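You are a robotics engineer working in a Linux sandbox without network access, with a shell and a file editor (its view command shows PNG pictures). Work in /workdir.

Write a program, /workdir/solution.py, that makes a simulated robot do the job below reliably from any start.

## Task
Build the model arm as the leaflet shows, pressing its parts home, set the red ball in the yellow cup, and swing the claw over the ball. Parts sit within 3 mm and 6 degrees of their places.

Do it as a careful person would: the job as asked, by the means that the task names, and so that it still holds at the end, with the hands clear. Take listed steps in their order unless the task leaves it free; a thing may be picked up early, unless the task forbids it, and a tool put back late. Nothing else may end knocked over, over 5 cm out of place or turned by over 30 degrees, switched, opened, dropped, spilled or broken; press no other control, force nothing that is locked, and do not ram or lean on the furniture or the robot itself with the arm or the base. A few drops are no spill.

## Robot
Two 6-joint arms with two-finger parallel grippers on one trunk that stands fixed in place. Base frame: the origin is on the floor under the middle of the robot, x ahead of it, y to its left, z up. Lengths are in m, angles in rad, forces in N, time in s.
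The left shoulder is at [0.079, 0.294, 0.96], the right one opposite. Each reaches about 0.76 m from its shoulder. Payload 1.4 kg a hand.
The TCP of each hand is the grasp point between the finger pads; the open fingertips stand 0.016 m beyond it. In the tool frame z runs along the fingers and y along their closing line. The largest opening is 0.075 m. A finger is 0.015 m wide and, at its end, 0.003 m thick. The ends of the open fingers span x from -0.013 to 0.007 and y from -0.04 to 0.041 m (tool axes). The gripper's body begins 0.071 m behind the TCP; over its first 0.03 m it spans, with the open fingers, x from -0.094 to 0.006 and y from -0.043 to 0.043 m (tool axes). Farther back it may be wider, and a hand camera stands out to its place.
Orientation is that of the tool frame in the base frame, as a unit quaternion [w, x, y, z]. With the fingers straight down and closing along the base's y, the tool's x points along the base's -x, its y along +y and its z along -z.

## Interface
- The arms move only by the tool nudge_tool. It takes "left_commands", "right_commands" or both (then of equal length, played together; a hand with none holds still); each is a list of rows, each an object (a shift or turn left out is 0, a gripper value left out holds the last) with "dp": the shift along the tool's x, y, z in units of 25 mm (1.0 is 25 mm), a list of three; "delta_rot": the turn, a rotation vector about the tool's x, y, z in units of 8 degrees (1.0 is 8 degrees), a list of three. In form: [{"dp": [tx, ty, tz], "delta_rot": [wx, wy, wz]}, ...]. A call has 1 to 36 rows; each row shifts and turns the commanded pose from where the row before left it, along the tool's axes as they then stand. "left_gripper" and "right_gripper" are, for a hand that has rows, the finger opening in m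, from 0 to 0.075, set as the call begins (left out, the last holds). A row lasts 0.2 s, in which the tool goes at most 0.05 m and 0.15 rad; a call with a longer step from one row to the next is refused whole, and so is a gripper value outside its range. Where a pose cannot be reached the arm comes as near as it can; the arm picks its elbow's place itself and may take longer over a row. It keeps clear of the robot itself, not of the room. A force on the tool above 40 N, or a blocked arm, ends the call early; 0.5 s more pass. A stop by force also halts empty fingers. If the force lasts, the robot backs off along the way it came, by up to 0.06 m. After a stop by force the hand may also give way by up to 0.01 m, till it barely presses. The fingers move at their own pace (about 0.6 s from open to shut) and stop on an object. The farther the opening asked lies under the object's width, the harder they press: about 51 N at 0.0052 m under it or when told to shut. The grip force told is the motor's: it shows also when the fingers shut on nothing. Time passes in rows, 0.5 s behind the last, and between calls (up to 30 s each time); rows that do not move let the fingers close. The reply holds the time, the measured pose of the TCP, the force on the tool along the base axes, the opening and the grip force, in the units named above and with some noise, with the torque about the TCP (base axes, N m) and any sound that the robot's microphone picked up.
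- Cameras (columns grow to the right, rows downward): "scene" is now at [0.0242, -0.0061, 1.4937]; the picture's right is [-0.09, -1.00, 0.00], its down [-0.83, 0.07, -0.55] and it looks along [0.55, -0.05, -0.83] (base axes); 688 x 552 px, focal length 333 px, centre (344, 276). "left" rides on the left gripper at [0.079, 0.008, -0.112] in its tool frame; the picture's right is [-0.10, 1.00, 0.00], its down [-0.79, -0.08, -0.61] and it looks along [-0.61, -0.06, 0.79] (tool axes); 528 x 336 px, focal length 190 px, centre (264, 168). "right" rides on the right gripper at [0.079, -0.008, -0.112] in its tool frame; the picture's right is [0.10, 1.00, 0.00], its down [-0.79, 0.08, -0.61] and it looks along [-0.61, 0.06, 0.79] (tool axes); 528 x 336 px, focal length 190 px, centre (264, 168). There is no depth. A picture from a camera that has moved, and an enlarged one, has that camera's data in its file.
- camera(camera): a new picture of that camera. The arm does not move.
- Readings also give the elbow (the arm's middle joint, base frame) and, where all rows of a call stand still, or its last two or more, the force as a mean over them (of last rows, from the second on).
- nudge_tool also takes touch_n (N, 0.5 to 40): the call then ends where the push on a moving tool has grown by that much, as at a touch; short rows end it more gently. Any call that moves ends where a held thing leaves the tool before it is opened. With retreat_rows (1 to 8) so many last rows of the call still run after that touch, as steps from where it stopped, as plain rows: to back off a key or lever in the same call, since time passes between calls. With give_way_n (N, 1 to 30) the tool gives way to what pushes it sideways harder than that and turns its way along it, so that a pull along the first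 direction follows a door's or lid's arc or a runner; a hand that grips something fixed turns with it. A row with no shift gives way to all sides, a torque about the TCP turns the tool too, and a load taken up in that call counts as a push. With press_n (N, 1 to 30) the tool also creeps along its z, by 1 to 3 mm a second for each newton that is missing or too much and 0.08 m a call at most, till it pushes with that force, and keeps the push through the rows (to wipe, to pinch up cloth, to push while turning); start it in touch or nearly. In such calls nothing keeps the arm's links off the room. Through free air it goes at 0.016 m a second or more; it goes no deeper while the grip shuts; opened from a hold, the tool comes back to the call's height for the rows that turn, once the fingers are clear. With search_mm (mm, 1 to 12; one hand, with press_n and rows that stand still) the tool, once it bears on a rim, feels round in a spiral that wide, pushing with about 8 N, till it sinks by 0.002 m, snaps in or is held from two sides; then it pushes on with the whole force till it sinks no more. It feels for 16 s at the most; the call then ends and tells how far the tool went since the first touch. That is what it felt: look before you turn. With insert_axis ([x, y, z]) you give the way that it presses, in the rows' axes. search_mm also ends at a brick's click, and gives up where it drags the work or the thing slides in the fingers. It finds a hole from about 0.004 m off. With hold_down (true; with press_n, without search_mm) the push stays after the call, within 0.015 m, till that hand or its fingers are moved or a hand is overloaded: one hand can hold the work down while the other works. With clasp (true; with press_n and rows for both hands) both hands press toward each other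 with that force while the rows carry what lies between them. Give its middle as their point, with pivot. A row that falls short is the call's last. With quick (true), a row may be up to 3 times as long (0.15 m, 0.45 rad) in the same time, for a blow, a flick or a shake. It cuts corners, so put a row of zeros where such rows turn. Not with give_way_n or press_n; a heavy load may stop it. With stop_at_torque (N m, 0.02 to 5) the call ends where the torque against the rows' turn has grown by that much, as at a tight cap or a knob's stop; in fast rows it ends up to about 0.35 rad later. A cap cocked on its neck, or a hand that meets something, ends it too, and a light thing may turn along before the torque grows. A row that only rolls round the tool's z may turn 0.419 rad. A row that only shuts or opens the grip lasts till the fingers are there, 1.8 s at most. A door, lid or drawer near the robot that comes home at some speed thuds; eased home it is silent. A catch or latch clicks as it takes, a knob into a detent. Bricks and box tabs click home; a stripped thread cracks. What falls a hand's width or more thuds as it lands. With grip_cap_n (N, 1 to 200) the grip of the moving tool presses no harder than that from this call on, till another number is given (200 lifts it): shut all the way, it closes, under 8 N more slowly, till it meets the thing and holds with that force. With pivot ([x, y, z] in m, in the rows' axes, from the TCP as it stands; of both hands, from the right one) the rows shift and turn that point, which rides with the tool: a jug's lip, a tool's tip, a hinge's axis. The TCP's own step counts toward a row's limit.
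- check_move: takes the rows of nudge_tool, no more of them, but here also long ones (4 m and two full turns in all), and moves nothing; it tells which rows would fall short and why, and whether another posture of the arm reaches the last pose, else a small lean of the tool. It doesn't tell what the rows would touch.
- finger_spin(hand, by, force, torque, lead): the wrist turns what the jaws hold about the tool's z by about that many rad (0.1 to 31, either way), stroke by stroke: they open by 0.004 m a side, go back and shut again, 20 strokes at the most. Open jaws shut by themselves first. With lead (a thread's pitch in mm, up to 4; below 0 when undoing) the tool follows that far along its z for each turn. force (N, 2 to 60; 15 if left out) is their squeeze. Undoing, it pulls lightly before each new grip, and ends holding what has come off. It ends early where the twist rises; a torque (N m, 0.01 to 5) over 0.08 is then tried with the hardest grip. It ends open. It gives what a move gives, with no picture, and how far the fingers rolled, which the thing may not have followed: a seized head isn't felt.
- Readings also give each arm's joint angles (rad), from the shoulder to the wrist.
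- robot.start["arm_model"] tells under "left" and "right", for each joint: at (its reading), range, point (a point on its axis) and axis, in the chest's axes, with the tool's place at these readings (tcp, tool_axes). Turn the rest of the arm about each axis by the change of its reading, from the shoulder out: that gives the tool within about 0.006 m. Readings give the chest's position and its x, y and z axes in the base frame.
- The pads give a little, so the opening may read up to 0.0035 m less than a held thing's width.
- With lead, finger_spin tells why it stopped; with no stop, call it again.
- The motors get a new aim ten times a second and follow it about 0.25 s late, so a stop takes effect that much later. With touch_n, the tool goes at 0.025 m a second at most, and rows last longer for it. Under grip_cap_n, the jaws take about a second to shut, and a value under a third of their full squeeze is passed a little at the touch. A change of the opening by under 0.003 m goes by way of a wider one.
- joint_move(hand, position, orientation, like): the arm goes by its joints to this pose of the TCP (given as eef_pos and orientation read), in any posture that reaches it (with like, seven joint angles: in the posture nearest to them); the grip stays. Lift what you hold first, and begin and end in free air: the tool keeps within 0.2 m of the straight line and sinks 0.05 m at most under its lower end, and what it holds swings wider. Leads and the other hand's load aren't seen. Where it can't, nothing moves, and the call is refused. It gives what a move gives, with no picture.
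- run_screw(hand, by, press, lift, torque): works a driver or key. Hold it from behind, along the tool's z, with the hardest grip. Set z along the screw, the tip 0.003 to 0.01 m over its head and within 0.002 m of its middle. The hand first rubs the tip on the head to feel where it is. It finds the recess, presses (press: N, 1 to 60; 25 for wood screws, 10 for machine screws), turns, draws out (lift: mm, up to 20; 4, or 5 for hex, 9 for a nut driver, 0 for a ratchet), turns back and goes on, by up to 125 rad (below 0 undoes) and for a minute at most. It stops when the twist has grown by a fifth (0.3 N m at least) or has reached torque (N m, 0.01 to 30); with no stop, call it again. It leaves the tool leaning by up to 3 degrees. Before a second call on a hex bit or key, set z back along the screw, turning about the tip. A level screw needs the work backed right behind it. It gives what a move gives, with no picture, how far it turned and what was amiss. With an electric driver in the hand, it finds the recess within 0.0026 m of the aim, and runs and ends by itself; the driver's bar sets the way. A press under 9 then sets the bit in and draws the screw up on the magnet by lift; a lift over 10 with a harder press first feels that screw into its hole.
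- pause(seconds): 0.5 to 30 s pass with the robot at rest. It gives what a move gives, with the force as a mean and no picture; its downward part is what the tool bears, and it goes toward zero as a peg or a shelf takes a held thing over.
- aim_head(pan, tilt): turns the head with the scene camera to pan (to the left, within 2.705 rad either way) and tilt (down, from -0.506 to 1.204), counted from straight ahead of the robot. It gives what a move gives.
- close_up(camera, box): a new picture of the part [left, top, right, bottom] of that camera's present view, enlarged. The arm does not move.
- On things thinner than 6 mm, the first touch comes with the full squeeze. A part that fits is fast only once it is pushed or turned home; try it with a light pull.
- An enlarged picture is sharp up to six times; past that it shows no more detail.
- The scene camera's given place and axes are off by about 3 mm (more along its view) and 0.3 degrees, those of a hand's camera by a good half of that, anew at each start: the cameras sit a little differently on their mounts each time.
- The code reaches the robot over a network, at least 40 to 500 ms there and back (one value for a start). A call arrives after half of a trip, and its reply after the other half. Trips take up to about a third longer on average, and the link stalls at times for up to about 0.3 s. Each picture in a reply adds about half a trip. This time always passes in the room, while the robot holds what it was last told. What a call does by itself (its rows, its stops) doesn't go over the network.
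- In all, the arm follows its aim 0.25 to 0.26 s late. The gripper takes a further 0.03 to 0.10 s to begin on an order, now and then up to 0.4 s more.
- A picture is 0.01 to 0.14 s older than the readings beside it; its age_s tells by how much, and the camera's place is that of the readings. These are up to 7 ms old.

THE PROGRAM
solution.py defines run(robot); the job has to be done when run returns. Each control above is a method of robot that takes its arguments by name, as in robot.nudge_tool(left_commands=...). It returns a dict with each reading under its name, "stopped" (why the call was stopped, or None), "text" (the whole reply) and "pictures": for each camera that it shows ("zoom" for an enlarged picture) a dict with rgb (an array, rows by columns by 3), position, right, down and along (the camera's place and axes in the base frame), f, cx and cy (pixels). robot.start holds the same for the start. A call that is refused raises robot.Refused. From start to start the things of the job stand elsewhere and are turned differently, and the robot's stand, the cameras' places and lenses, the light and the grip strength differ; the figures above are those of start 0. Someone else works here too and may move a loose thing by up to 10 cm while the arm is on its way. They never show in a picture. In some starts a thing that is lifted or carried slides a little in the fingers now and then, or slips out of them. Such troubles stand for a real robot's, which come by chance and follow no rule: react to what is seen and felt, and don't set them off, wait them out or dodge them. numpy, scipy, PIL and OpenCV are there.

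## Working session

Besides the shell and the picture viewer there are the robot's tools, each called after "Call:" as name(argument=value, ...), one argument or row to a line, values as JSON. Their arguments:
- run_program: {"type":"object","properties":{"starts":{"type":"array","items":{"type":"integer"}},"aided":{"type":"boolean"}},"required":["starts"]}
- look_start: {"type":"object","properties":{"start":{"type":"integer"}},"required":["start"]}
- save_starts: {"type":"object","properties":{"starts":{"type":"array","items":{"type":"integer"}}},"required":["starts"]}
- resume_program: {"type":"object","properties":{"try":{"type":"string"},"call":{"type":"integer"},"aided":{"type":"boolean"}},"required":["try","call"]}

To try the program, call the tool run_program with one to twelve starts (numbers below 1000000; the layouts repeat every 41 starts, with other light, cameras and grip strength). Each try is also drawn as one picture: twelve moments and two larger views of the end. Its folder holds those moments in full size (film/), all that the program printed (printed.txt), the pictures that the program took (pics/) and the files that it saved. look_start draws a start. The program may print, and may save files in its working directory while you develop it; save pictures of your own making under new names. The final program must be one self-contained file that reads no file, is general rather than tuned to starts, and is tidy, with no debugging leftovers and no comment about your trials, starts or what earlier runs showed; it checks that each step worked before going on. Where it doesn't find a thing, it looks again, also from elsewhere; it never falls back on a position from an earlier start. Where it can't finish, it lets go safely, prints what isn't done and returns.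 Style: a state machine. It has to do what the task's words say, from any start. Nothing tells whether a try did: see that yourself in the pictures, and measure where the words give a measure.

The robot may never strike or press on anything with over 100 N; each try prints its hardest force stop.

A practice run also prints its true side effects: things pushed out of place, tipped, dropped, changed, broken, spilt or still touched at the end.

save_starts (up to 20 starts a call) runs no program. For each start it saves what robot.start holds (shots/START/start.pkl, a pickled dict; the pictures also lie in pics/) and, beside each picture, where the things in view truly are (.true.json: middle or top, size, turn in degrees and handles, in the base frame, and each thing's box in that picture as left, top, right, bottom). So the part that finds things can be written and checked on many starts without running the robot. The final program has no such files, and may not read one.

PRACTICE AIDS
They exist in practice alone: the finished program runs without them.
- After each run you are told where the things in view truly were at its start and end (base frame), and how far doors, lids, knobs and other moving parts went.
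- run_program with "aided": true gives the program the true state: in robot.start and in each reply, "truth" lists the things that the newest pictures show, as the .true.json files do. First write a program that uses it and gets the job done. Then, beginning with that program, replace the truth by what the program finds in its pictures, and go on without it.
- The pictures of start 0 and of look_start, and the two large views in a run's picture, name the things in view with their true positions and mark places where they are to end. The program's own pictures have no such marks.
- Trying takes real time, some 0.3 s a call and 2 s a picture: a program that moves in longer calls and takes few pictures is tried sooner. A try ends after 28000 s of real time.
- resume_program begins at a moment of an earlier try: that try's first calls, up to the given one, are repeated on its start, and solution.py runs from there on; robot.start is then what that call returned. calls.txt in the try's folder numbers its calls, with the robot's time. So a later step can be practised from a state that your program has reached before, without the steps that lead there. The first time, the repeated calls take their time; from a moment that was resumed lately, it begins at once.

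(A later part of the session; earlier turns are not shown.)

```bash
cd /workdir && cat src/j_skills.py
```

```text
# ---------------------------------------------------------------------------------------------
# What a hand can do
# ---------------------------------------------------------------------------------------------

PARKED = np.array([-1.02, 0.31, 1.51, 1.33, 1.57, -1.02])
ROUGH = np.r_[1.3 * MM, 1.3 * MM, 1.3 * MM, 2.5 * DEG, 2.5 * DEG, 2.5 * DEG]
FINE = np.r_[0.55 * MM, 0.55 * MM, 0.1 * MM, 1.8 * DEG, 1.8 * DEG, 1.0 * DEG]
SLIDES = list(itertools.product(np.array([0, -6, 6, -13, 13, -21, 21, -30, 30]) * DEG, (0, -5 * MM, 5 * MM),
                                (0, 5 * MM, 10 * MM)))
SWING_SLACK = 0.5 * DEG
FEELERS = np.array([(0, 0, 0), (0, 0, 0), (1, 0, 0), (-1, 0, 0), (0, 1, 0), (0, -1, 0)]) * 1.5 * MM


def locate(view, bodies, others, centre, scatter):
    """The fit of bodies whose place in a picture is uncertain by scatter."""
    lever, prior = centre - view.eye, np.linalg.inv(scatter)
    fit = Fit([view], bodies, others, centre, prior, (12, 7, 4, 3))
    if fit.match < 0.7:
        blur = 3.5 * np.sqrt(np.linalg.eigvalsh(scatter[:3, :3])[-1]) / norm(lever)
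        turn = search_turn(view, bodies, others, np.clip(blur, 2.5 * DEG, 9 * DEG))
        second = Fit([view], bodies, others, centre, prior, (20, 12, 7, 4, 3), np.r_[np.cross(turn, lever), turn])
        fit = second if second.match > fit.match + 0.02 else fit
    return fit


def around(point, radius):
    return point + radius * np.array([EX, -EX, EY, -EY])


class Hand(Arm):
    """An arm that sees and handles the things of a world."""

    def __init__(self, robot, hand, world):
        super().__init__(robot, hand)
        self.world, self.partner = world, None
        self.parked, self.gape = False, 0.075
        self.grasp, self.first_grip, self.load_match = None, None, 1.0

    def other_arm(self):
        other = self.partner
        return [] if other.parked else other.bodies(other.q, other.opening) + ([other.held] if other.load else [])

    def blinds(self):
        """What of the robot can hide things from this hand's camera."""
        return gripper(self.T, self.opening, FINGER)[:3] + [body for body in self.other_arm() if body.name not in KINDS]

    def travel(self, goal, opening=None):
        self.parked = False
        q = self.chain.solve(goal)[0] if goal.ndim == 2 else goal
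        self.follow(way(self, q, self.world.scene(extra=self.other_arm())), opening)

    def park(self):
        if not self.parked:
            self.travel(PARKED)
            self.jump(PARKED)
            self.parked = True

    def first_free(self, poses, opening):
        """The first of some poses that is within reach and clear of things, or else the last."""
        scene = self.world.scene()
        return next((T for T in poses if self.chain.solve(T)[1] > 0.04 and scene.hand_clearance(T, opening) > 8 * MM),
                    poses[-1])

    def look(self, points, margin):
        """A picture from the hand, enlarged to show the points."""
        camera, middle = self.camera, points.mean(0)
        camera.T = self.T @ self.mount
        pixels = np.clip(camera.project(points), 0, camera.size)
        margin += 2 * np.sqrt(np.trace(self.scatter(middle)[:3, :3]))
        margin *= camera.f / norm(middle - camera.eye)
        size = np.clip(((np.ptp(pixels, axis=0) + 2 * margin) / camera.size).max(), 1 / 3, 0.85) * camera.size
        corner = np.clip((pixels.min(0) + pixels.max(0) - size) / 2, 0, camera.size - size)
        return self.picture(np.r_[corner, corner + size])

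    def find_self(self, view, bodies, centre):
        """Correct where the hand is taken to be, by known bodies in its picture."""
        bodies = [body for body in bodies if body.name != "leaflet"]
        others = [body for body in self.world.bodies() if body not in bodies] + ([self.held] if self.load else [])
        scatter = self.scatter(centre)
        fit = locate(view, bodies, others + self.blinds(), centre, scatter)
        surprise = fit.step @ np.linalg.solve(scatter + np.linalg.inv(spread(2, 1)), fit.step)
        if fit.match < 0.3 or surprise > 30:
            self.forget()
            raise Trouble(f"the {self.hand} camera does not show things where they were seen")
        self.correct(inverse(fit.motion) @ self.T, centre, np.linalg.inv(fit.information))
        view.T = self.T @ self.mount

    def find_part(self, part, known=False):
        """Look at a loose part and its surroundings, and correct its pose: little, if it is known from close by."""
        view = self.look(skin(part), 30 * MM)
        self.find_self(view, self.world.bodies(), part.middle)
        others = self.blinds() + self.world.bodies(part)
        fit = Fit([view], [part], others, part.middle, spread((1.2, 1.2, 0.7), (0.7, 0.7, 1.2)), (12, 7, 4, 3))
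        if not known or fit.match < 0.42:
            free = locate(view, [part], others, part.middle, np.linalg.inv(spread((3, 3, 1), (1.5, 1.5, 4))))
            fit = free if free.match > fit.match + 0.03 or (free.count > 100 and free.match > 0.7) else fit
        if fit.match < 0.42 or norm(fit.step[:3]) > 10 * MM:
            self.world.loose.remove(part)
            self.world.refuted.append(part.middle)
            raise Trouble(f"the {part.name} is not where it was seen")
        part.T = fit.motion @ part.T

    def find_load(self, view):
        """Correct how the load lies in the fingers. That it has slid, and more so turned, needs good evidence."""
        T, others = self.T, self.blinds() + self.world.bodies()

        def fitted(grip, shift, turn, start=np.zeros(6)):
            held = self.load.at(T @ grip)
            fit = Fit([view], [held], others, T[:3, 3], spread((shift, 2, shift), (1, turn, 1), T[:3, :3]),
                      (12, 7, 4, 3), np.r_[T[:3, :3] @ start[:3], T[:3, :3] @ start[3:]])
            return fit.match, inverse(T) @ fit.motion @ held.T

        match, self.grip = fitted(self.first_grip, 1.3, 1.5, gap(np.eye(4), self.grip @ inverse(self.first_grip)))
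        needed, before = match + 0.14, self.grip
        for turn, x, z in SLIDES if match < min(0.6, self.load_match - 0.1) else ():
            if needed + abs(turn) < 0.95:
                slid, grip = fitted(pose((x, 0, z), rot(EY * turn)) @ before, 4, 3)
                if slid > max(needed + abs(turn), 0.45):
                    match, needed, self.grip, self.first_grip = slid, slid - abs(turn) + 0.03, grip, grip
        self.load_match = match
        if match < 0.25:
            raise Trouble(f"the {self.load.name} does not show in the {self.hand} hand")

    def look_at_load(self, place=None):
        """A picture of the load near the fingers, and of a place; the grip is corrected by it."""
        if self.has_lost_load():
            raise Trouble(f"the {self.load.name} has left the {self.hand} hand")
        points = skin(self.held)
        points = np.r_[points[np.linalg.norm(points - self.T[:3, 3], axis=1) < 0.075], around(self.T[:3, 3], 0.02)]
        view = self.look(points if place is None else np.r_[points, around(place, 0.035)], 15 * MM)
        self.find_load(view)
        return view

    def find_model(self, view, centre):
        """Correct the hand's pose and the turntable's angle by a picture of the model."""
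        world = self.world
        tower, axis = world.tower(), world.model["turntable"].T[:3, 3]
        self.find_self(view, [body for body in world.model.values() if body not in tower[1:]], centre)
        others = [body for body in world.bodies() if body not in tower] + ([self.held] if self.load else [])
        fit = Fit([view], tower, others + self.blinds(), axis, spread(0.01, (0.01, 0.01, 3)), (24, 12, 7, 4, 3))
        if fit.match > 0.3:
            world.turn_tower(fit.motion)

    def find_seat(self, step):
        """Look at the load over its seat, and give the pose of that seat."""
        world = self.world
        seat, parent = world.seat(step), world.model[step.parent]
        view = self.look_at_load(seat[:3, 3])
        self.find_model(view, seat[:3, 3])
        if parent in world.tower():
            fit = Fit([view], [parent], self.blinds() + [self.held] + world.bodies(parent), seat[:3, 3],
                      spread(1.5, (0.5, 0.5, 0.7)), (12, 7, 4, 3))
            if fit.match < 0.3:
                raise Trouble(f"the {step.parent} does not show where it was")
            seat = fit.motion @ world.seat(step)
        if len(KINDS[step.kind].turns) > 1:
            seat = seat @ flat_pose(0, 0, 0, yaw_of(inverse(seat) @ self.held.T))
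        return seat

    def shut_on(self, part, grasp):
        """The fingers centre and square the part; along the pads it stays as they found it."""
        off = gap(np.eye(4), inverse(part.T @ grasp.T) @ self.T) * (1, 0, 1, 0, 1, 0)
        if norm(off[:3]) > 8 * MM:
            raise Trouble(f"the {self.hand} hand stays {norm(off[:3]) / MM:.0f} mm short of the {part.name}")
        self.play([self.aim], 0.0)
        if not -6 * MM < self.opening - grasp.width < 4 * MM:
            raise Trouble(f"the {self.hand} fingers shut to {self.opening / MM:.0f} mm on the {part.name}")
        self.load, self.grasp, self.load_match = part, grasp, 1.0
        self.grip = self.first_grip = inverse(grasp.T @ pose(off[:3], rot(off[3:])))

    def has_lost_load(self):
        return self.load is not None and self.opening < self.grasp.width - 7 * MM

    def let_go(self, gape):
        self.relax(rows=2)
        self.play([self.aim], gape)
        self.load, self.gape = None, gape

    def pick(self, part, hold):
        tool = inverse(part.T) @ hold.T
        self.gape = hold.gape
        self.travel(self.first_free([outer(hold.T, share) for share in (2.2, 1.6, 1.0)], hold.gape), hold.gape)
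        self.find_part(part)
        for share, within in ((0.6, ROUGH * (1.3, 1.3, 3, 1, 1, 1)), (0.0, ROUGH)):
            self.go(outer(part.T @ tool, share), 0.008 + 0.012 * share)
            self.find_part(part, known=True)
            self.trim(outer(part.T @ tool, share), within)
        self.shut_on(part, hold.grasp)
        self.world.loose.remove(part)
        self.world.carried.append(part)
        up = raised(self.T, 12 * MM)
        above = self.first_free([raised(up, 0.03), raised(up, 0.015), outer(up, 0.6)], self.opening)
        self.follow(np.r_[self.line(up, 0.004), self.line(above, 0.012, up)])
        self.look_at_load()

    def hover(self, T, least):
        """Carry the load to above a pose of the tool."""
        self.travel(self.first_free([raised(T, least + more) for more in (0.03, 0.018, 0.008, 0)], self.opening))

    def lay_down(self, hold):
        part, place = self.load, hold.part[:3, 3]
        self.hover(hold.T, 12 * MM)
        for height in (7 * MM, 0.0):
            self.find_self(self.look_at_load(place), self.world.bodies(), place)
            goal = raised(hold.T @ inverse(self.grip @ hold.grasp.T), height)
            self.go(goal, 0.006)
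            self.trim(goal, ROUGH * (2, 2, 1, 1, 1, 2), 2)
        self.press(raised(self.T, -1.5 * MM), place, 1.0)
        part.T = shifted(hold.part, (self.T[:3, 3] - goal[:3, 3]) * (1, 1, 0))
        self.let_go(hold.gape)
        self.world.carried.remove(part)
        self.world.loose.append(part)
        self.go(outer(self.T))
        self.find_part(part)

    def take_over(self, give, take):
        """Take the load out of the other hand."""
        giver = self.partner
        giver.travel(give.T)
        giver.look_at_load()
        part, self.gape = giver.load, take.gape
        part.T = giver.held.T
        self.travel(backed(part.T @ take.grasp.T, 0.06), take.gape)
        scatter = self.scatter(part.middle) + giver.scatter(part.middle) + np.linalg.inv(spread(2, 1))
        for back in (0.04, 0.018, 0.0, 0.0):
            view = self.look(skin(part), 20 * MM + 2 * np.sqrt(scatter[0, 0]))
            fit = locate(view, [part], self.blinds(), part.middle, scatter)
            if fit.match < 0.35:
                raise Trouble(f"the {part.name} does not show in the other hand")
            part.T = fit.motion @ part.T
            scatter = np.linalg.inv(spread(2, 1.2)) + (scatter if fit.match < 0.6 else np.linalg.inv(fit.information))
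            goal = backed(part.T @ take.grasp.T, back)
            if norm(gap(self.T, goal)[:3]) > 6 * MM:
                self.go(goal, 0.008)
            if back < 0.03:
                self.trim(goal, ROUGH, 2)
            if norm(gap(self.T, goal)[:3]) > 12 * MM:
                raise Trouble(f"the {self.hand} hand is held up on its way to the {part.name}")
        self.shut_on(part, take.grasp)
        giver.let_go(give.gape)
        giver.go(backed(giver.T, 0.05), 0.008)
        giver.park()
        self.look_at_load()

    def align(self, step, feeler):
        """Hover with the holes of the load over their pegs; gives the pose of the seat."""
        within = FINE * (1, 1, 1, 1, 1, 8 if len(KINDS[step.kind].turns) > 1 else 1)
        for _ in range(5):
            seat = shifted(self.find_seat(step), feeler)
            goal, local = raised(seat, step.travel) @ inverse(self.grip), self.grip[:3, 3]
            far = self.held.T[2, 3] > seat[2, 3] + step.travel + 10 * MM or norm(gap(self.T, goal)[3:]) > 6 * DEG
            if far:
                self.go(self.chain.forward(self.dropped(self.chain.solve(goal)[0], local,
                                                        seat[2, 3] + step.travel + 6 * MM)), 0.008)
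            elif self.line_up(goal, local, within) < 1.5 * MM:
                break
        return seat

    def push_home(self, step, seat):
        """Let the load find its pegs, then press it down. Tells if it snapped in, or came down all the way."""
        def height():
            return self.held.T[2, 3] - seat[2, 3]

        def snapped():
            return "snap" in self.reply["text"]

        landing = self.dropped(self.q, self.grip[:3, 3], seat[2, 3] + step.travel - 2 * MM)
        for force in (0.0, 1.5, 3.0, 4.5):
            self.lean(landing, seat[:3, 3], min(force, step.force))
            if snapped() or height() < step.travel - 3.5 * MM:
                break
        else:
            return False
        force = 2.0
        while force <= step.force and not snapped():
            before = height()
            self.press(raised(seat, max(before - 5 * MM, 0)) @ inverse(self.grip), seat[:3, 3], force)
            force += 2.0 * (before - height() < 1.5 * MM)
        return snapped() or (not step.snaps and height() < 1.5 * MM)

    def is_fast(self):
        """Try the load with a light pull."""
        before = self.T[2, 3]
        self.go(raised(self.T, 7 * MM), 0.004)
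        return self.T[2, 3] - before < 2.5 * MM

    def fit_part(self, step, hold):
        """Press the load home on its seat, feeling round it if it stands on its pegs."""
        self.hover(hold.T, step.travel + 12 * MM)
        for feeler in FEELERS:
            if self.push_home(step, self.align(step, feeler)):
                break
            self.relax()
            seat = self.find_seat(step)
            if norm(gap(seat, self.held.T)[:3]) < 2.2 * MM and (not step.snaps or self.is_fast()):
                break
            self.go(raised(self.T, seat[2, 3] + step.travel + 6 * MM - self.held.T[2, 3]), 0.005)
        else:
            raise Trouble(f"the {step.name} does not go home")
        part = self.load
        self.let_go(hold.gape)
        self.world.carried.remove(part)
        part.T = self.world.seat(step)
        self.world.model[step.name] = part
        self.go(outer(self.T), 0.008)

    def inspect(self, step):
        """Look at a part that has been let go. One that stands proud of its seat counts as loose again."""
        world, part = self.world, self.world.model[step.name]
        view = self.look(skin(part)[np.linalg.norm(skin(part) - self.T[:3, 3], axis=1) < 0.15], 25 * MM)
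        self.find_model(view, part.middle)
        fits = [Fit([view], [part], self.blinds() + world.bodies(part), part.T[:3, 3], spread((2, 2, 4), 2),
                    (12, 7, 4, 3), np.r_[EZ * lift * MM, 0, 0, 0]) for lift in (0, 5, 10)]
        fit = max(fits, key=lambda fit: fit.match + 0.12 * (fit is fits[0]))
        if fit.match < 0.25:
            raise Trouble(f"the {step.name} does not show on its seat")
        if fit.step[2] > 3.5 * MM and not step.snaps:
            part.T = fit.motion @ part.T
            world.loose.append(world.model.pop(step.name))
            raise Trouble(f"the {step.name} stands {fit.step[2] / MM:.0f} mm above its seat")

    def push_boom(self, hold, end):
        """Straddle the boom with open fingers and push it round to an angle."""
        world, boom = self.world, self.world.model["boom"]

        def straddling(angle, aside=0.0):
            return world.imagined(swing=angle).model["boom"].T @ pose(EY * aside) @ hold.grasp.T

        def check():
            view = self.look(around(apply(boom.T, (0.1, 0, 0)), 0.07), 20 * MM)
            self.find_model(view, self.T[:3, 3])
            self.find_self(view, list(world.model.values()), self.T[:3, 3])

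        self.gape, play = hold.gape, (hold.gape - hold.grasp.width) / 2
        self.travel(self.first_free([outer(hold.T, share) for share in (1.6, 1.0)], hold.gape), hold.gape)
        for share in (0.5, 0.0):
            check()
            self.go(outer(straddling(world.swing()), share), 0.008)
        lead, side = -2 * MM, 0
        for _ in range(16):
            check()
            now = world.swing()
            if abs(end - now) < SWING_SLACK:
                break
            lead = lead + 0.1 * abs(end - now) if side == np.sign(end - now) and abs(end - now) < 3 * DEG else -2 * MM
            side = np.sign(end - now)
            goal = now + np.clip(end - now, -14 * DEG, 14 * DEG)
            poses = [straddling(angle, side * (play + min(lead, 6 * MM)))
                     for angle in np.linspace(now, goal, int(abs(goal - now) / (2 * DEG)) + 2)]
            self.follow(self.chain.solve(np.array(poses))[0])
            world.turn_tower(world.imagined(swing=goal).model["boom"].T @ inverse(boom.T))
        self.go(straddling(world.swing()), 0.004)
        self.go(outer(straddling(world.swing())), 0.008)

    def look_over(self, spot, roll):
        """Search the desk round a spot for what is missing, from close by and with the hand rolled by an angle."""
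        heading = rot(EZ * np.arctan2(*(spot - self.chain.points[0])[1::-1]))
        poses = [pose(spot + heading @ (-back, 0, 0.21), heading @ rot(EY * (np.pi - tilt * DEG)) @ rot(EZ * roll))
                 for back, tilt in ((0.0, 0), (0.03, 5), (0.06, 15), (0.1, 25))]
        scene = self.world.scene()
        poses = [T for T in poses if self.chain.solve(T)[1] > 0.06 and scene.hand_clearance(T, 0.075) > 0.025]
        if poses:
            self.partner.park()
            self.travel(poses[0], 0.075)
            self.find_self(self.look(around(spot, 0.15), 0.0), self.world.bodies(), spot)
            region = spot[[0, 0, 1, 1]] + (-0.17, 0.17, -0.17, 0.17)
            views = [self.picture(box) for box in tiles(self.camera, region, self.world.floor)]
            Finder(views, self.world, region, self.blinds()).find_missing()

    def withdraw(self):
        """Get clear of whatever the hand was at."""
        if self.has_lost_load():
            self.world.carried.remove(self.load)
            self.load = None
        if self.parked:
            return
        if not self.load:
            self.relax(max(self.gape, self.opening), 4)
        ways = [raised(self.T, 0.035), raised(self.T, 0.015)] if self.load else [outer(self.T), backed(self.T, 0.03)]
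        for T in ways:
            if self.chain.solve(T)[1] > -0.05:
                return self.go(T, 0.008)
```

```bash
cd /workdir && cat src/k_routes.py src/l_job.py
```

```text
# ---------------------------------------------------------------------------------------------
# Routes of a part to its seat: straight there, by a free spot, or from hand to hand
# ---------------------------------------------------------------------------------------------

class State(enum.Enum):
    (BEGIN, SURVEY, SEARCH, CHOOSE, PICK, STAGE, HAND_OVER, MOUNT, INSPECT, SWING, VERIFY, RECOVER, GIVE_UP,
     DONE) = range(14)


class Route:
    """What is to be done next with a part: the state, the holds that it needs, and the cost of all the way."""

    def __init__(self, cost=np.inf, state=None, *holds, angle=None):
        self.cost, self.state, self.holds, self.angle = cost, state, holds, angle


def cheapest(routes):
    return min(routes, key=lambda route: route.cost, default=Route())


class Router:
    """Plans for one part and one seat. A clasp is a pair of an arm and a grasp."""

    STAGING, PASSING = 3.0, 4.0

    def __init__(self, world, arms, part, step, misgivings):
        self.world, self.arms, self.part, self.step, self.misgivings = world, arms, part, step, misgivings
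        self.kind, self.scene = KINDS[part.name], world.scene(without=part)
        self.clasps = list(itertools.product(arms, self.kind.holds))

    def holds(self, clasps, T, manner, rise=12 * MM):
        found = {clasp: best_hold(*clasp, self.kind, T, self.scene, manner, rise) for clasp in clasps}
        return {clasp: hold for clasp, hold in found.items() if hold}

    def price(self, clasp):
        return clasp[1].cost + self.misgivings.get(clasp, 0)

    def mounts(self, clasps):
        """For each clasp that can press the part home, the route that does so."""
        holds = self.holds([clasp for clasp in clasps if clasp[1].fits], self.world.seat(self.step), FITTING,
                           self.step.travel + 12 * MM)
        return {clasp: Route(hold.cost, State.MOUNT, hold) for clasp, hold in holds.items()}

    def spots(self, rests):
        """Poses in which the part would rest on the board, on the base or between them, with a cost for each."""
        plates = [(body, *PLATES[body.name]) for body in self.world.bodies() if body.name in PLATES]
        corners = [apply(body.T, np.c_[rectangle(-x, x, -y, y), np.zeros(4)]) for body, (x, y), _ in plates]
        desk = ConvexHull(np.concatenate(corners)[:, :2]).equations
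        grid = list(itertools.product(np.arange(0.27, 0.63, 0.025), np.arange(-0.35, 0.3, 0.025)))
        places, costs = [], []
        for rest in rests:
            low = skin(self.part.at(rest))
            low = low[low[:, 2] < low[:, 2].min() + 6 * MM]
            low = cv2.convexHull(low[:, :2].astype(np.float32))[:, 0] @ np.eye(2, 3)
            for yaw in np.arange(0, 360, 20 * len(self.kind.turns)) * DEG:
                poses = np.array([flat_pose(x, y, self.world.floor, yaw) for x, y in grid])
                feet = poses[:, None, :3, 3] + low @ rot(EZ * yaw).T
                cost = np.where((feet[..., :2] @ desk[:, :2].T + desk[:, 2]).max((1, 2)) < -5 * MM, 0.2, np.inf)
                for body, half, top in plates:
                    within = (np.abs(apply(inverse(body.T), feet)[..., :2]) < half - 10 * MM).all((1, 2))
                    poses[within, 2, 3], cost[within] = body.T[2, 3] + top, 0.5 * (body.name == "base")
                places.append(poses[cost < np.inf] @ rest)
                costs.append(cost[cost < np.inf])
        return np.concatenate(places), np.concatenate(costs)

    def staged(self, firsts, onward):
        """The cheapest route that lays the part down from one clasp and takes it up in another.

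        firsts and onward give the cost of the way to and from each clasp.
        """
        def table(costs):
            return np.array([cost + np.min([reach_cost(arm.chain, places @ (turn @ grasp.T))
                                            for turn in self.kind.turns], axis=0)
                             for (arm, grasp), cost in costs.items()])

        def best_at(costs, bounds, T, manner):
            best = Route()
            for bound, clasp in sorted(zip(bounds, costs), key=lambda pair: pair[0])[:8]:
                hold = bound < best.cost - 0.2 and best_hold(*clasp, self.kind, T, self.scene, manner)
                best = cheapest([best, Route(costs[clasp] + hold.cost, None, hold)]) if hold else best
            return best

        if not firsts or not onward:
            return Route()
        places, extra = self.spots(self.kind.rests[:self.kind.steady])
        putting, taking = table(firsts), table(onward)
        bounds = self.STAGING + extra + putting.min(0) + taking.min(0)
        best, tried = Route(), []
        for index in np.argsort(bounds):
            T = places[index]
            if bounds[index] >= best.cost - 0.3 or len(tried) > (15 if best.state else 80):
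                break
            if any(np.abs((T - other) * (0.04, 0.04, 0.04, 1)).max() < 0.026 for other in tried) \
                    or self.scene.clearance(self.part.at(raised(T, 10 * MM))) < 9 * MM:
                continue
            tried.append(T)
            take = best_at(onward, taking[:, index], T, TAKING)
            put = best_at(firsts, putting[:, index], T, LAYING) if take.holds else take
            best = cheapest([best, Route(self.STAGING + extra[index] + put.cost + take.cost, State.STAGE, *put.holds)])
        return best

    def anywhere(self, firsts):
        """The route that only puts the part down, however it then comes to lie."""
        (arm, grasp), = firsts
        rests = [self.kind.shape.resting(grasp.T[:3, :3] @ rot(EY * tilt * DEG) @ -EZ) for tilt in (0, -25, 25)]
        rests = [raised(rest, max(2 * MM - apply(rest @ grasp.T, 18 * MM * EZ)[2], 0)) for rest in rests]
        places, costs = self.spots(rests + self.kind.rests[:self.kind.steady])
        costs += reach_cost(arm.chain, places @ grasp.T) + 100 * (places @ np.r_[self.kind.shape.middle, 1])[:, 2]
        for T in places[np.argsort(costs)[:3000:10]]:
            hold = (self.scene.clearance(self.part.at(raised(T, 20 * MM))) > 19 * MM
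                    and best_hold(arm, grasp, self.kind, T, self.scene, LAYING))
            if hold:
                return Route(hold.cost, State.STAGE, hold)
        return Route()

    def meetings(self):
        """Poses of the part in the air between the arms."""
        ahead = np.mean([body.T[0, 3] for body in self.world.bodies() if body.name in PLATES])
        turns = Rotation.random(1200, random_state=0).as_matrix()
        return np.array([pose((ahead - back, side, self.world.floor + height), turn)
                         for back, side, height in ((0.04, 0.0, 0.13), (0.05, 0.07, 0.16), (0.08, 0.0, 0.22))
                         for turn in turns])

    def get_along(self, giving, taking):
        """The cost of two grippers passing each other on one part."""
        key = (giving, taking)
        if key not in self.kind.pairs:
            part = [self.part.at(np.eye(4))]
            gapes = [grasp.width + 2 * spare for grasp, spare in zip(key, PASSING_GAPS)]
            least = np.inf
            for mover, other in ((1, 0), (0, 1)):
                there = Scene(gripper(key[other].T, key[other].width))
                for back in (0, 0.02, 0.05):
                    T = backed(key[mover].T, back)
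                    if least > 3 * MM:
                        least = min(least, there.hand_clearance(T, gapes[mover]))
                    if least > 3 * MM and not giving.taken and Scene(part).hand_clearance(T, gapes[mover]) < 1 * MM:
                        least = 0
            self.kind.pairs[key] = squeeze_cost(least / 3, 1 * MM)
        return self.kind.pairs[key]

    def passes(self, clasps, onward):
        """For each clasp, the cheapest route that hands the part to the other arm."""
        def arms_clear(give, take):
            postures = [hold.arm.chain.solve(hold.T)[0] for hold in (give, take)]
            giver = Scene(give.arm.bodies(postures[0], give.gape))
            return (min(giver.arm_clearance(take.arm.chain, postures[1]), giver.hand_clearance(take.T, take.gape) * 5,
                        self.scene.clearance(self.part.at(give.part)) - 10 * MM,
                        *(self.scene.hand_clearance(hold.T, hold.gape) for hold in (give, take)),
                        *(self.scene.arm_clearance(hold.arm.chain, q) for hold, q in zip((give, take), postures)))
                    > 12 * MM)

        def in_air(arm, grasp):
            return reach_cost(arm.chain, places @ grasp.T, least=0.02 if grasp.taken else 0.12) \
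                + np.where(arm.chain.solve(backed(places @ grasp.T, 0.06))[1] > 0.03, 0, np.inf)

        places = self.meetings()
        taking = {clasp: cost + in_air(*clasp) for clasp, cost in onward.items()}
        routes = {}
        for giver, grasp in clasps:
            takers = [clasp for clasp in taking if clasp[0] is not giver]
            giving, best = takers and in_air(giver, grasp), Route()
            for clasp in sorted(takers, key=lambda clasp: (giving + taking[clasp]).min()):
                costs = self.PASSING + giving + taking[clasp]
                costs += self.get_along(grasp, clasp[1]) if costs.min() < best.cost - 0.3 else np.inf
                for index in np.argsort(costs)[:12]:
                    if costs[index] >= best.cost:
                        break
                    holds = [Hold(arm, each, places[index], places[index] @ each.T, gape=each.width + 2 * spare)
                             for (arm, each), spare in zip(((giver, grasp), clasp), PASSING_GAPS)]
                    best = Route(costs[index], State.HAND_OVER, *holds) if arms_clear(*holds) else best
            if best.state:
                routes[giver, grasp] = best
        return routes

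    def costs_of(self, routes):
        return {clasp: route.cost + self.price(clasp) for clasp, route in routes.items() if not clasp[1].taken}

    def from_above(self):
        """The clasps that suit the part when it has been laid down."""
        return [clasp for clasp in self.clasps
                if any((rest @ clasp[1].T)[2, 2] < -0.75 for rest in self.kind.rests[:self.kind.steady])]

    def onward(self, firsts):
        """The cheapest route from any of some clasps, each with the cost of getting it."""
        def joined(routes):
            return [Route(firsts[clasp] + route.cost, route.state, *route.holds)
                    for clasp, route in routes.items() if clasp in firsts]

        mounts = self.mounts(firsts)
        best = cheapest(joined(mounts))
        floor = min(firsts.values(), default=np.inf)
        if best.cost > floor + self.STAGING + 1:
            mounts = self.costs_of({**mounts, **self.mounts(clasp for clasp in self.clasps if clasp not in firsts)})
            best = cheapest([best, self.staged(firsts, mounts)])
            if best.cost > floor + self.PASSING + 5 and mounts:
                best = cheapest([best] + joined(self.passes(firsts, mounts)))
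            if best.cost > floor + self.STAGING + self.PASSING + 6 and mounts:
                best = cheapest([best, self.staged(firsts, self.costs_of(self.passes(self.from_above(), mounts)))])
        return best

    def aside(self, firsts):
        """The route that lays the part where it can best be fetched when its turn comes."""
        mounts = self.costs_of(self.mounts(self.clasps))
        costs = {clasp: 15 + self.price(clasp) for clasp in self.from_above()}
        if self.part.name == "jaw":
            costs.update(self.costs_of(self.passes(costs, mounts)))
        return self.staged(firsts, {**costs, **mounts})

    def picks(self):
        """For each clasp that can take the part where it lies, the hold."""
        return self.holds(self.clasps, self.part.T, TAKING)

    def from_rest(self, picks, plan):
        """The route that begins with picking the part up."""
        best = plan({clasp: hold.cost + self.price(clasp) for clasp, hold in picks.items()})
        if not best.state:
            return best
        return Route(best.cost, State.PICK, picks[best.holds[0].arm, best.holds[0].grasp])

    def from_hand(self, arm, plan):
        """The route of the part as it really lies in the fingers. A grasp that has failed twice is given up."""
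        fits = arm.grasp.fits and self.misgivings.get((arm, arm.grasp), 0) < 2
        firsts = {(arm, Grasp(inverse(arm.grip), arm.grasp.width, 0, fits, taken=True)): 0.0}
        route = plan(firsts)
        return route if route.state else self.anywhere(firsts)


def ease_of_pick(world, arms, part):
    """The cost of the easiest way to take a part where it lies."""
    kind, scene, best = KINDS[part.name], world.scene(without=part), np.inf
    for arm, grasp in sorted(itertools.product(arms, kind.holds), key=lambda clasp: clasp[1].cost):
        hold = grasp.cost < best - 1 and best_hold(arm, grasp, kind, part.T, scene, TAKING)
        best = min(best, grasp.cost + hold.cost) if hold else best
    return best


def swing_route(world, arms, target):
    """The push on the boom that brings it nearest to an angle."""
    kind, routes = KINDS["boom"], []
    angles = np.linspace(world.swing(), target, int(abs(target - world.swing()) / (10 * DEG)) + 2)
    worlds = [world.imagined(swing=angle) for angle in angles]
    scenes = [each.scene(without=each.model["boom"]) for each in worlds]
    for arm, grasp in itertools.product(arms, BOOM_PUSHES):
        holds = list(itertools.takewhile(bool, (best_hold(arm, grasp, kind, each.model["boom"].T, scene, FITTING)
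                                                for each, scene in zip(worlds, scenes))))
        if len(holds) > 1:
            holds[0].gape = min(hold.gape for hold in holds)
            cost = grasp.cost + max(hold.cost for hold in holds) + 4 * (len(angles) - len(holds))
            routes.append(Route(cost, State.SWING, holds[0], angle=angles[len(holds) - 1]))
    return cheapest(routes)


def room_route(world, arms, step):
    """A swing of the claw, if that makes a seat much easier to reach. It keeps the claw away from the cup."""
    def ease(angle):
        router = Router(world.imagined(swing=angle), arms, Body(step.kind, KINDS[step.kind].shape), step, {})
        return min(router.costs_of(router.mounts(router.clasps)).values(), default=np.inf)

    present = ease(None) if "boom" in world.model else 0
    if present > 5.5:
        cost, angle = min((ease(angle) + abs(angle - world.swing()), angle) for angle in np.arange(20, 51, 6) * DEG)
        if cost < present - 1.5:
            return swing_route(world, arms, angle)
    return Route()


def next_route(world, arms, misgivings):
    """The part to be moved next, and its route."""
    steps = world.to_do()

    def early(part):
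        """A part that the next step would bury is first laid aside."""
        index = max(i for i, step in enumerate(steps) if step.kind == part.name)
        return Router(world.imagined(steps[:index]), arms, part, steps[index], misgivings)

    for arm in arms:
        if arm.load:
            router = Router(world, arms, arm.load, steps[0], misgivings)
            if arm.load.name == steps[0].kind:
                return arm.load, router.from_hand(arm, router.onward)
            router = early(arm.load)
            return arm.load, router.from_hand(arm, router.aside)
    route = room_route(world, arms, steps[0])
    if route.state:
        return None, route
    after = world.imagined(steps[:1])
    for part in world.loose:
        if KINDS[part.name].holds and part.name != steps[0].kind:
            later = ease_of_pick(after, arms, part) if norm(part.middle - world.seat(steps[0])[:3, 3]) < 0.3 else 0
            if later > 3 and later > ease_of_pick(world, arms, part) + 1.5:
                router = early(part)
                route = router.from_rest(Router(world, arms, part, steps[0], {}).picks(), router.aside)
                if route.state:
                    return part, route
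    routers = [Router(world, arms, part, steps[0], misgivings) for part in world.loose if part.name == steps[0].kind]
    return min(((router.part, router.from_rest(router.picks(), router.onward)) for router in routers),
               key=lambda pair: pair[1].cost)
# ---------------------------------------------------------------------------------------------
# The job, as a state machine
# ---------------------------------------------------------------------------------------------

DESK = (0.24, 0.76, -0.66, 0.44)


class Job:
    """Each state is a method that does its work and gives the next state."""

    MOST_TROUBLES, MOST_MOVES = 8, 24

    def __init__(self, robot):
        self.robot, self.world = robot, World()
        self.hands = [Hand(robot, side, self.world) for side in ("left", "right")]
        for hand, partner in zip(self.hands, self.hands[::-1]):
            hand.partner = partner
        self.part, self.route, self.step = None, None, None
        self.misgivings, self.troubles, self.moves, self.searches, self.sought = {}, 0, 0, 0, []

    def run(self):
        state = State.BEGIN
        while state is not State.DONE:
            try:
                state = getattr(self, state.name.lower())()
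            except (Trouble, self.robot.Refused) as trouble:
                print(f"Trouble: {trouble}.")
                self.troubles += 1
                state = State.RECOVER if self.troubles <= self.MOST_TROUBLES else State.GIVE_UP

    def hand_for(self, hold):
        hold.arm.partner.park()
        return hold.arm

    def look_at_desk(self):
        for hand in self.hands:
            hand.park()
        view = View(self.robot.camera(camera="scene")["pictures"]["scene"])
        views = [View(self.robot.close_up(camera="scene", box=box.tolist())["pictures"]["zoom"])
                 for box in tiles(view, DESK, self.world.floor)]
        Finder(views, self.world, DESK).survey()

    def missing_parts(self):
        return [name for name in self.world.missing() if KINDS[name].holds]

    def begin(self):
        for hand in self.hands:
            hand.jump(PARKED)
            hand.parked = True
        self.robot.aim_head(pan=-0.04, tilt=0.98)
        return State.SURVEY

    def survey(self):
        self.look_at_desk()
        return State.SEARCH if set(self.missing_parts()) - set(self.sought) else State.CHOOSE

    def search(self):
        """Look for missing parts with the hands: over the board, over the base and beyond their ends."""
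        world, self.sought = self.world, self.missing_parts()
        plates = [body.middle for body in world.bodies() if body.name in PLATES]
        middle, along = np.mean(plates, axis=0), unit(plates[0] - plates[-1] + 1e-6 * EY)
        roll = (0.0, 1.2, -1.2)[self.searches % 3]
        self.searches += 1
        for way_along in (0.06, 0.28, -0.16, -0.38, 0.5):
            spot = np.r_[(middle + way_along * along)[:2], world.floor]
            free = [hand for hand in self.hands if not hand.load]
            if self.missing_parts():
                min(free, key=lambda hand: norm(hand.chain.points[0] - spot)).look_over(spot, roll)
        return State.CHOOSE

    def choose(self):
        world, self.moves = self.world, self.moves + 1
        if self.moves > self.MOST_MOVES:
            return State.GIVE_UP
        if not world.to_do():
            self.route = swing_route(world, self.hands, 0.0)
            return State.SWING if abs(world.swing()) > SWING_SLACK else State.VERIFY
        self.step = world.to_do()[0]
        if not any(body.name == self.step.kind for body in world.loose + world.carried):
            self.sought, world.refuted, world.least_score = [], [], 0.4
            raise Trouble(f"the {self.step.name} is not to be found")
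        self.part, self.route = next_route(world, self.hands, self.misgivings)
        if not self.route.state:
            raise Trouble(f"there is no way to bring the {self.step.name} to its place")
        return self.route.state

    def pick(self):
        self.hand_for(*self.route.holds).pick(self.part, *self.route.holds)
        return State.CHOOSE

    def stage(self):
        self.hand_for(*self.route.holds).lay_down(*self.route.holds)
        return State.CHOOSE

    def hand_over(self):
        give, take = self.route.holds
        self.hand_for(give).partner.take_over(give, take)
        return State.CHOOSE

    def mount(self):
        self.hand_for(*self.route.holds).fit_part(self.step, *self.route.holds)
        return State.INSPECT

    def inspect(self):
        self.route.holds[0].arm.inspect(self.step)
        print(f"The {self.step.name} is in place.")
        self.misgivings, self.troubles, self.moves, self.world.least_score = {}, 0, 0, 0.5
        return State.CHOOSE

    def swing(self):
        if not self.route.state:
            raise Trouble("there is no way to swing the claw")
        self.hand_for(self.route.holds[0]).push_boom(self.route.holds[0], self.route.angle)
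        return State.CHOOSE

    def verify(self):
        """With the hands clear, see from the head that all is in place and that the claw is over the ball."""
        self.look_at_desk()
        if self.world.to_do() or abs(self.world.swing()) > 2 * SWING_SLACK:
            return State.CHOOSE
        print(f"The model is built, and the claw stands {abs(self.world.swing()) / DEG:.1f} degrees off the cup.")
        for name in self.world.unseen:
            print(f"Not confirmed: the {name} does not show on its seat.")
        return State.DONE

    def recover(self):
        for hold in self.route.holds if self.route else ():
            clasp = (hold.arm, hold.arm.grasp if hold.grasp.taken else hold.grasp)
            self.misgivings[clasp] = self.misgivings.get(clasp, 0) + 1.0
        self.route = None
        for hand in self.hands:
            hand.withdraw()
        return State.SURVEY

    def give_up(self):
        """Put down what is held, draw the hands back and tell what is left."""
        for hand in self.hands:
            with contextlib.suppress(Trouble, self.robot.Refused):
                hand.withdraw()
            with contextlib.suppress(Trouble, self.robot.Refused):
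                if hand.load:
                    router = Router(self.world, self.hands, hand.load, self.step, {})
                    for hold in router.from_hand(hand, router.anywhere).holds:
                        hand.lay_down(hold)
            with contextlib.suppress(Trouble, self.robot.Refused):
                hand.park()
        print("Not done: " + ", ".join([step.name for step in self.world.to_do()] + ["swinging the claw"]) + ".")
        return State.DONE


def run(robot):
    Job(robot).run()
```

```bash
cd /workdir && cat src/i_plan.py
```

```text
# ---------------------------------------------------------------------------------------------
# Planning: clearance, grasps and ways through the air
# ---------------------------------------------------------------------------------------------

class Scene:
    """Obstacles above a floor: convex solids, each with its planes, its skin and its bounding box.

    Distances are told only up to far.
    """

    def __init__(self, bodies, floor=-np.inf, far=0.04):
        self.floor, self.far, self.planes, self.skins, boxes = floor, far, [], [], []
        for body, solid in ((body, solid) for body in bodies for solid in body.shape.solids):
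            normals, corners = solid["normals"] @ body.T[:3, :3].T, apply(body.T, solid["corners"])
            self.planes.append(np.column_stack([normals, solid["offsets"] + normals @ body.T[:3, 3]]))
            self.skins.append(np.column_stack([apply(body.T, solid["skin"][:, :3]), solid["skin"][:, 3]]))
            boxes.append([corners.min(0) - solid["fillet"], corners.max(0) + solid["fillet"]])
        self.low, self.high = np.array(boxes).reshape(-1, 2, 3).swapaxes(0, 1)

    def narrowed(self, level=-np.inf):
        """The scene for close work, with only what stands out over a level."""
        scene = copy.copy(self)
        scene.far, scene.floor = 12 * MM, self.floor if level < self.floor else -np.inf
        scene.high = np.where(self.high[:, 2:] > level, self.high, -np.inf)
        return scene

    def near(self, points, radius):
        """The solids near some points, and the box in which they count."""
        low, high = points.min(0) - radius - self.far, points.max(0) + radius + self.far
        return np.flatnonzero(((self.low < high) & (self.high > low)).all(1)), low, high

    def distance(self, points, radii, near=None):
        """Least distance of some small spheres from the obstacles."""
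        near = self.near(points, radii.max())[0] if near is None else near
        bottoms = points[:, 2] - radii
        least = min(self.far, bottoms.min() - self.floor)
        if len(near):
            planes, some = [self.planes[i] for i in near], bottoms <= self.high[near, 2].max() + self.far
            firsts, planes = np.cumsum([0] + list(map(len, planes[:-1]))), np.concatenate(planes)
            heights = np.maximum.reduceat(points[some] @ planes[:, :3].T - planes[:, 3], firsts, axis=1)
            least = (heights - radii[some, None]).min(initial=least)
        return least

    def clearance(self, body):
        points, radii = skin(body), body.shape.skin[:, 3]
        near, low, high = self.near(points, radii.max())
        least = self.distance(points, radii, near)
        if len(near):
            theirs = np.concatenate([self.skins[i] for i in near])
            theirs = theirs[((theirs[:, :3] + theirs[:, 3:] > low) & (theirs[:, :3] - theirs[:, 3:] < high)).all(1)]
            least = (body.shape.distance(apply(inverse(body.T), theirs[:, :3])) - theirs[:, 3]).min(initial=least)
        return least

    def leaves_room(self, body, slack):
        cores = apply(body.T, [solid["middle"] for solid in body.shape.solids])
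        return self.distance(cores, np.zeros(len(cores))) > 0 and self.clearance(body) > -slack

    def hand_clearance(self, T, opening, hopeless=-np.inf):
        """Clearance of a gripper, with more allowed for the parts far from its fingertips."""
        least = np.inf
        for body, allowance in zip(gripper(T, opening), (0, 0, 4 * MM, 5 * MM)):
            if least > hopeless:
                least = min(least, self.clearance(body) - allowance)
        return least

    def arm_clearance(self, chain, q):
        spine = chain.spine(q)
        return self.distance(spine, np.full(len(spine), LIMB.ball))


def backed(T, distance):
    """The tool drawn back along its fingers."""
    T = T.copy()
    T[..., :3, 3] -= distance * T[..., :3, 2]
    return T


def raised(T, height):
    T = T.copy()
    T[..., 2, 3] += height
    return T


def outer(T, share=1.0):
    """The pose from which a grasp is approached."""
    return raised(backed(T, share * 0.03), share * 0.02)


def reach_cost(chain, poses, rise=12 * MM, least=0.06):
    """Cost of working at each pose, by the room that the joints have left there and above."""
    q, room = chain.solve(np.array([poses, raised(poses, rise), outer(poses)]))
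    room = room.min(0)
    cost = 3 * np.maximum(1 - room / 0.3, 0) ** 2 + 0.1 * np.abs(q[0, ..., 5]) + 1.5 * (1 + poses[..., 2, 2]) ** 2
    return np.where(room > least, cost, np.inf)


def squeeze_cost(clearance, least=1 * MM):
    return np.inf if clearance < least else 4 * max(1 - clearance / (7 * MM), 0) ** 2


class Hold:
    """A grasp of a part that is at a pose, with the tool's pose T and what it costs an arm there."""

    def __init__(self, arm, grasp, part, T, cost=0.0, gape=None):
        self.arm, self.grasp, self.part, self.T, self.cost, self.gape = arm, grasp, part, T, cost, gape

    def check(self, scene, itself, gaps):
        """Add the cost of passing the obstacles, for the best of the gaps beside the part."""
        T, best = raised(self.T, 2.5 * MM), np.inf
        least = -1.5 * MM if self.grasp.taken else 1 * MM
        whole, beside = scene.narrowed(), scene.narrowed(itself.low[:, 2].min() + 4 * MM)
        for spare, price in gaps:
            if price >= best:
                break
            gape = min(self.grasp.width + 2 * spare, 0.075)
            price += 0.5 * squeeze_cost(whole.hand_clearance(T, gape, least), least)
            cost = 0.0
            for share in (0, 0.4, 1.0):
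                if price + cost < best:
                    cost = max(cost, squeeze_cost(beside.hand_clearance(outer(T, share), gape, least), least))
            if price + cost < best and itself.hand_clearance(self.T, gape, least) > least:
                best, self.gape = price + cost, gape
        if best < np.inf and scene.arm_clearance(self.arm.chain, self.arm.chain.solve(self.T)[0]) < least:
            best = np.inf
        self.cost += best


class Manner:
    """How a part may be held: the gaps beside it, and the leans and swivels of the tool, each with a cost.

    A tool that is askew squares the part to its pads as it shuts, and lets it settle as it opens.
    """

    def __init__(self, gaps, leans=(0,), swivels=(0,)):
        self.gaps = [(spare * MM, cost) for spare, cost in gaps]
        self.askew = [(rot(EX * lean * DEG), rot(EZ * swivel * DEG), abs(lean) / 8 + abs(swivel) / 10)
                      for lean, swivel in itertools.product(leans, swivels)]


TAKING = Manner([(9, 0.0), (5, 0.8)], (0, -12, 12), (0, -20, 20))
LAYING = Manner([(9, 0.0), (5, 0.4), (3, 1.0)], (0, -14, 14))
FITTING = Manner([(9, 0.0), (5, 0.4), (3, 1.0)])
PASSING_GAPS = (6 * MM, 9 * MM)


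def lowest(shape, T):
    return (apply(T, shape.skin[:, :3])[:, 2] - shape.skin[:, 3]).min()


def best_hold(arm, grasp, kind, T, scene, manner, rise=12 * MM):
    """The best way to have a part at T in a grasp, or None."""
    if (T @ grasp.T)[2, 2] > -0.2 and len(kind.turns) == 1:
        return None
    askew = manner.askew if len(kind.turns) == 1 and kind.shape.radius < 0.08 else manner.askew[:1]
    ways = [(T @ turn, *each) for turn in kind.turns for each in askew]
    tools = np.array([part @ grasp.T for part, *_ in ways])
    for tool, (_, lean, swivel, _) in zip(tools, ways):
        tip = apply(tool, 10 * MM * EZ)
        tool[:3, :3] = swivel @ tool[:3, :3] @ lean
        tool[:3, 3] = tip - 10 * MM * tool[:3, 2]
    costs = reach_cost(arm.chain, tools, rise, 0.02 if grasp.taken else 0.06) + [each[-1] for each in ways]
    costs[tools[:, 2, 2] > -0.4] = np.inf
    best, itself = None, None
    for index in np.argsort(costs):
        if costs[index] >= (best.cost - 0.2 if best else np.inf):
            break
        itself = itself or Scene([Body("", kind.shape, T)], far=7 * MM)
        part, tool = ways[index][0], tools[index]
        if manner is LAYING:
            tool = raised(tool, lowest(kind.shape, part) - lowest(kind.shape, tool @ inverse(grasp.T)))
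        hold = Hold(arm, grasp, part, tool, costs[index])
        hold.check(scene, itself, manner.gaps)
        if hold.cost < (best.cost if best else np.inf):
            best = hold
    return best


def eased(corners, stride=0.085):
    """Joint angles along a chain of straight legs, with a gentle start and end."""
    corners = np.array(corners)
    lengths = np.abs(np.diff(corners, axis=0) * (1, 1, 1, 0.7, 0.7, 0.65)).max(1) + 1e-9
    marks = np.r_[0, np.cumsum(lengths)]
    count = int(marks[-1] / stride) + 3
    pace = np.minimum(np.minimum(np.arange(count), np.arange(count)[::-1]) + 1, 3.0)
    stops = np.cumsum(pace) / pace.sum() * marks[-1]
    return np.array([np.interp(stops, marks, corners[:, joint]) for joint in range(6)]).T


def way(arm, goal, scene):
    """A path of joint angles to the goal on which the arm and its load keep clear of the scene."""
    def clearance(q):
        T = arm.chain.forward(q)
        least = min(scene.hand_clearance(T, arm.opening), scene.arm_clearance(arm.chain, q))
        return min(least, scene.clearance(arm.load.at(T @ arm.grip))) if arm.load else least

    def lifted(q, by):
        return np.clip(q + by, arm.chain.limits[:, 0] + 0.08, arm.chain.limits[:, 1] - 0.08)

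    lifts = np.array([(0, 0, 0, 0, 0, 0), (0, -0.12, 0, 0.06, 0, 0), (0, -0.28, 0.08, 0.1, 0, 0),
                      (0, -0.5, 0.22, 0.15, 0, 0), (0, -0.8, 0.45, 0.15, 0, 0)])
    ends = np.array([arm.q, goal])
    at_ends = np.array([clearance(q) for q in ends]) - 1 * MM
    best = (-np.inf, None)
    for first, second in sorted(itertools.product(range(len(lifts)), repeat=2), key=sum):
        corners = [arm.q, lifted(arm.q, lifts[first]), lifted(goal, lifts[second]), goal]
        samples, worst = eased(corners, 0.05), np.inf
        for q in samples[np.argsort(np.arange(len(samples)) % 5)]:
            wanted = min(0.025, *(at_ends + 0.05 * np.linalg.norm(ends - q, axis=1)))
            worst = min(worst, clearance(q) - wanted)
            if worst <= best[0]:
                break
        if worst > best[0]:
            best = (worst, corners)
        if worst >= 0:
            break
    if best[0] < -0.02:
        raise Trouble(f"there is no free way for the {arm.hand} arm")
    return eased(best[1])
```

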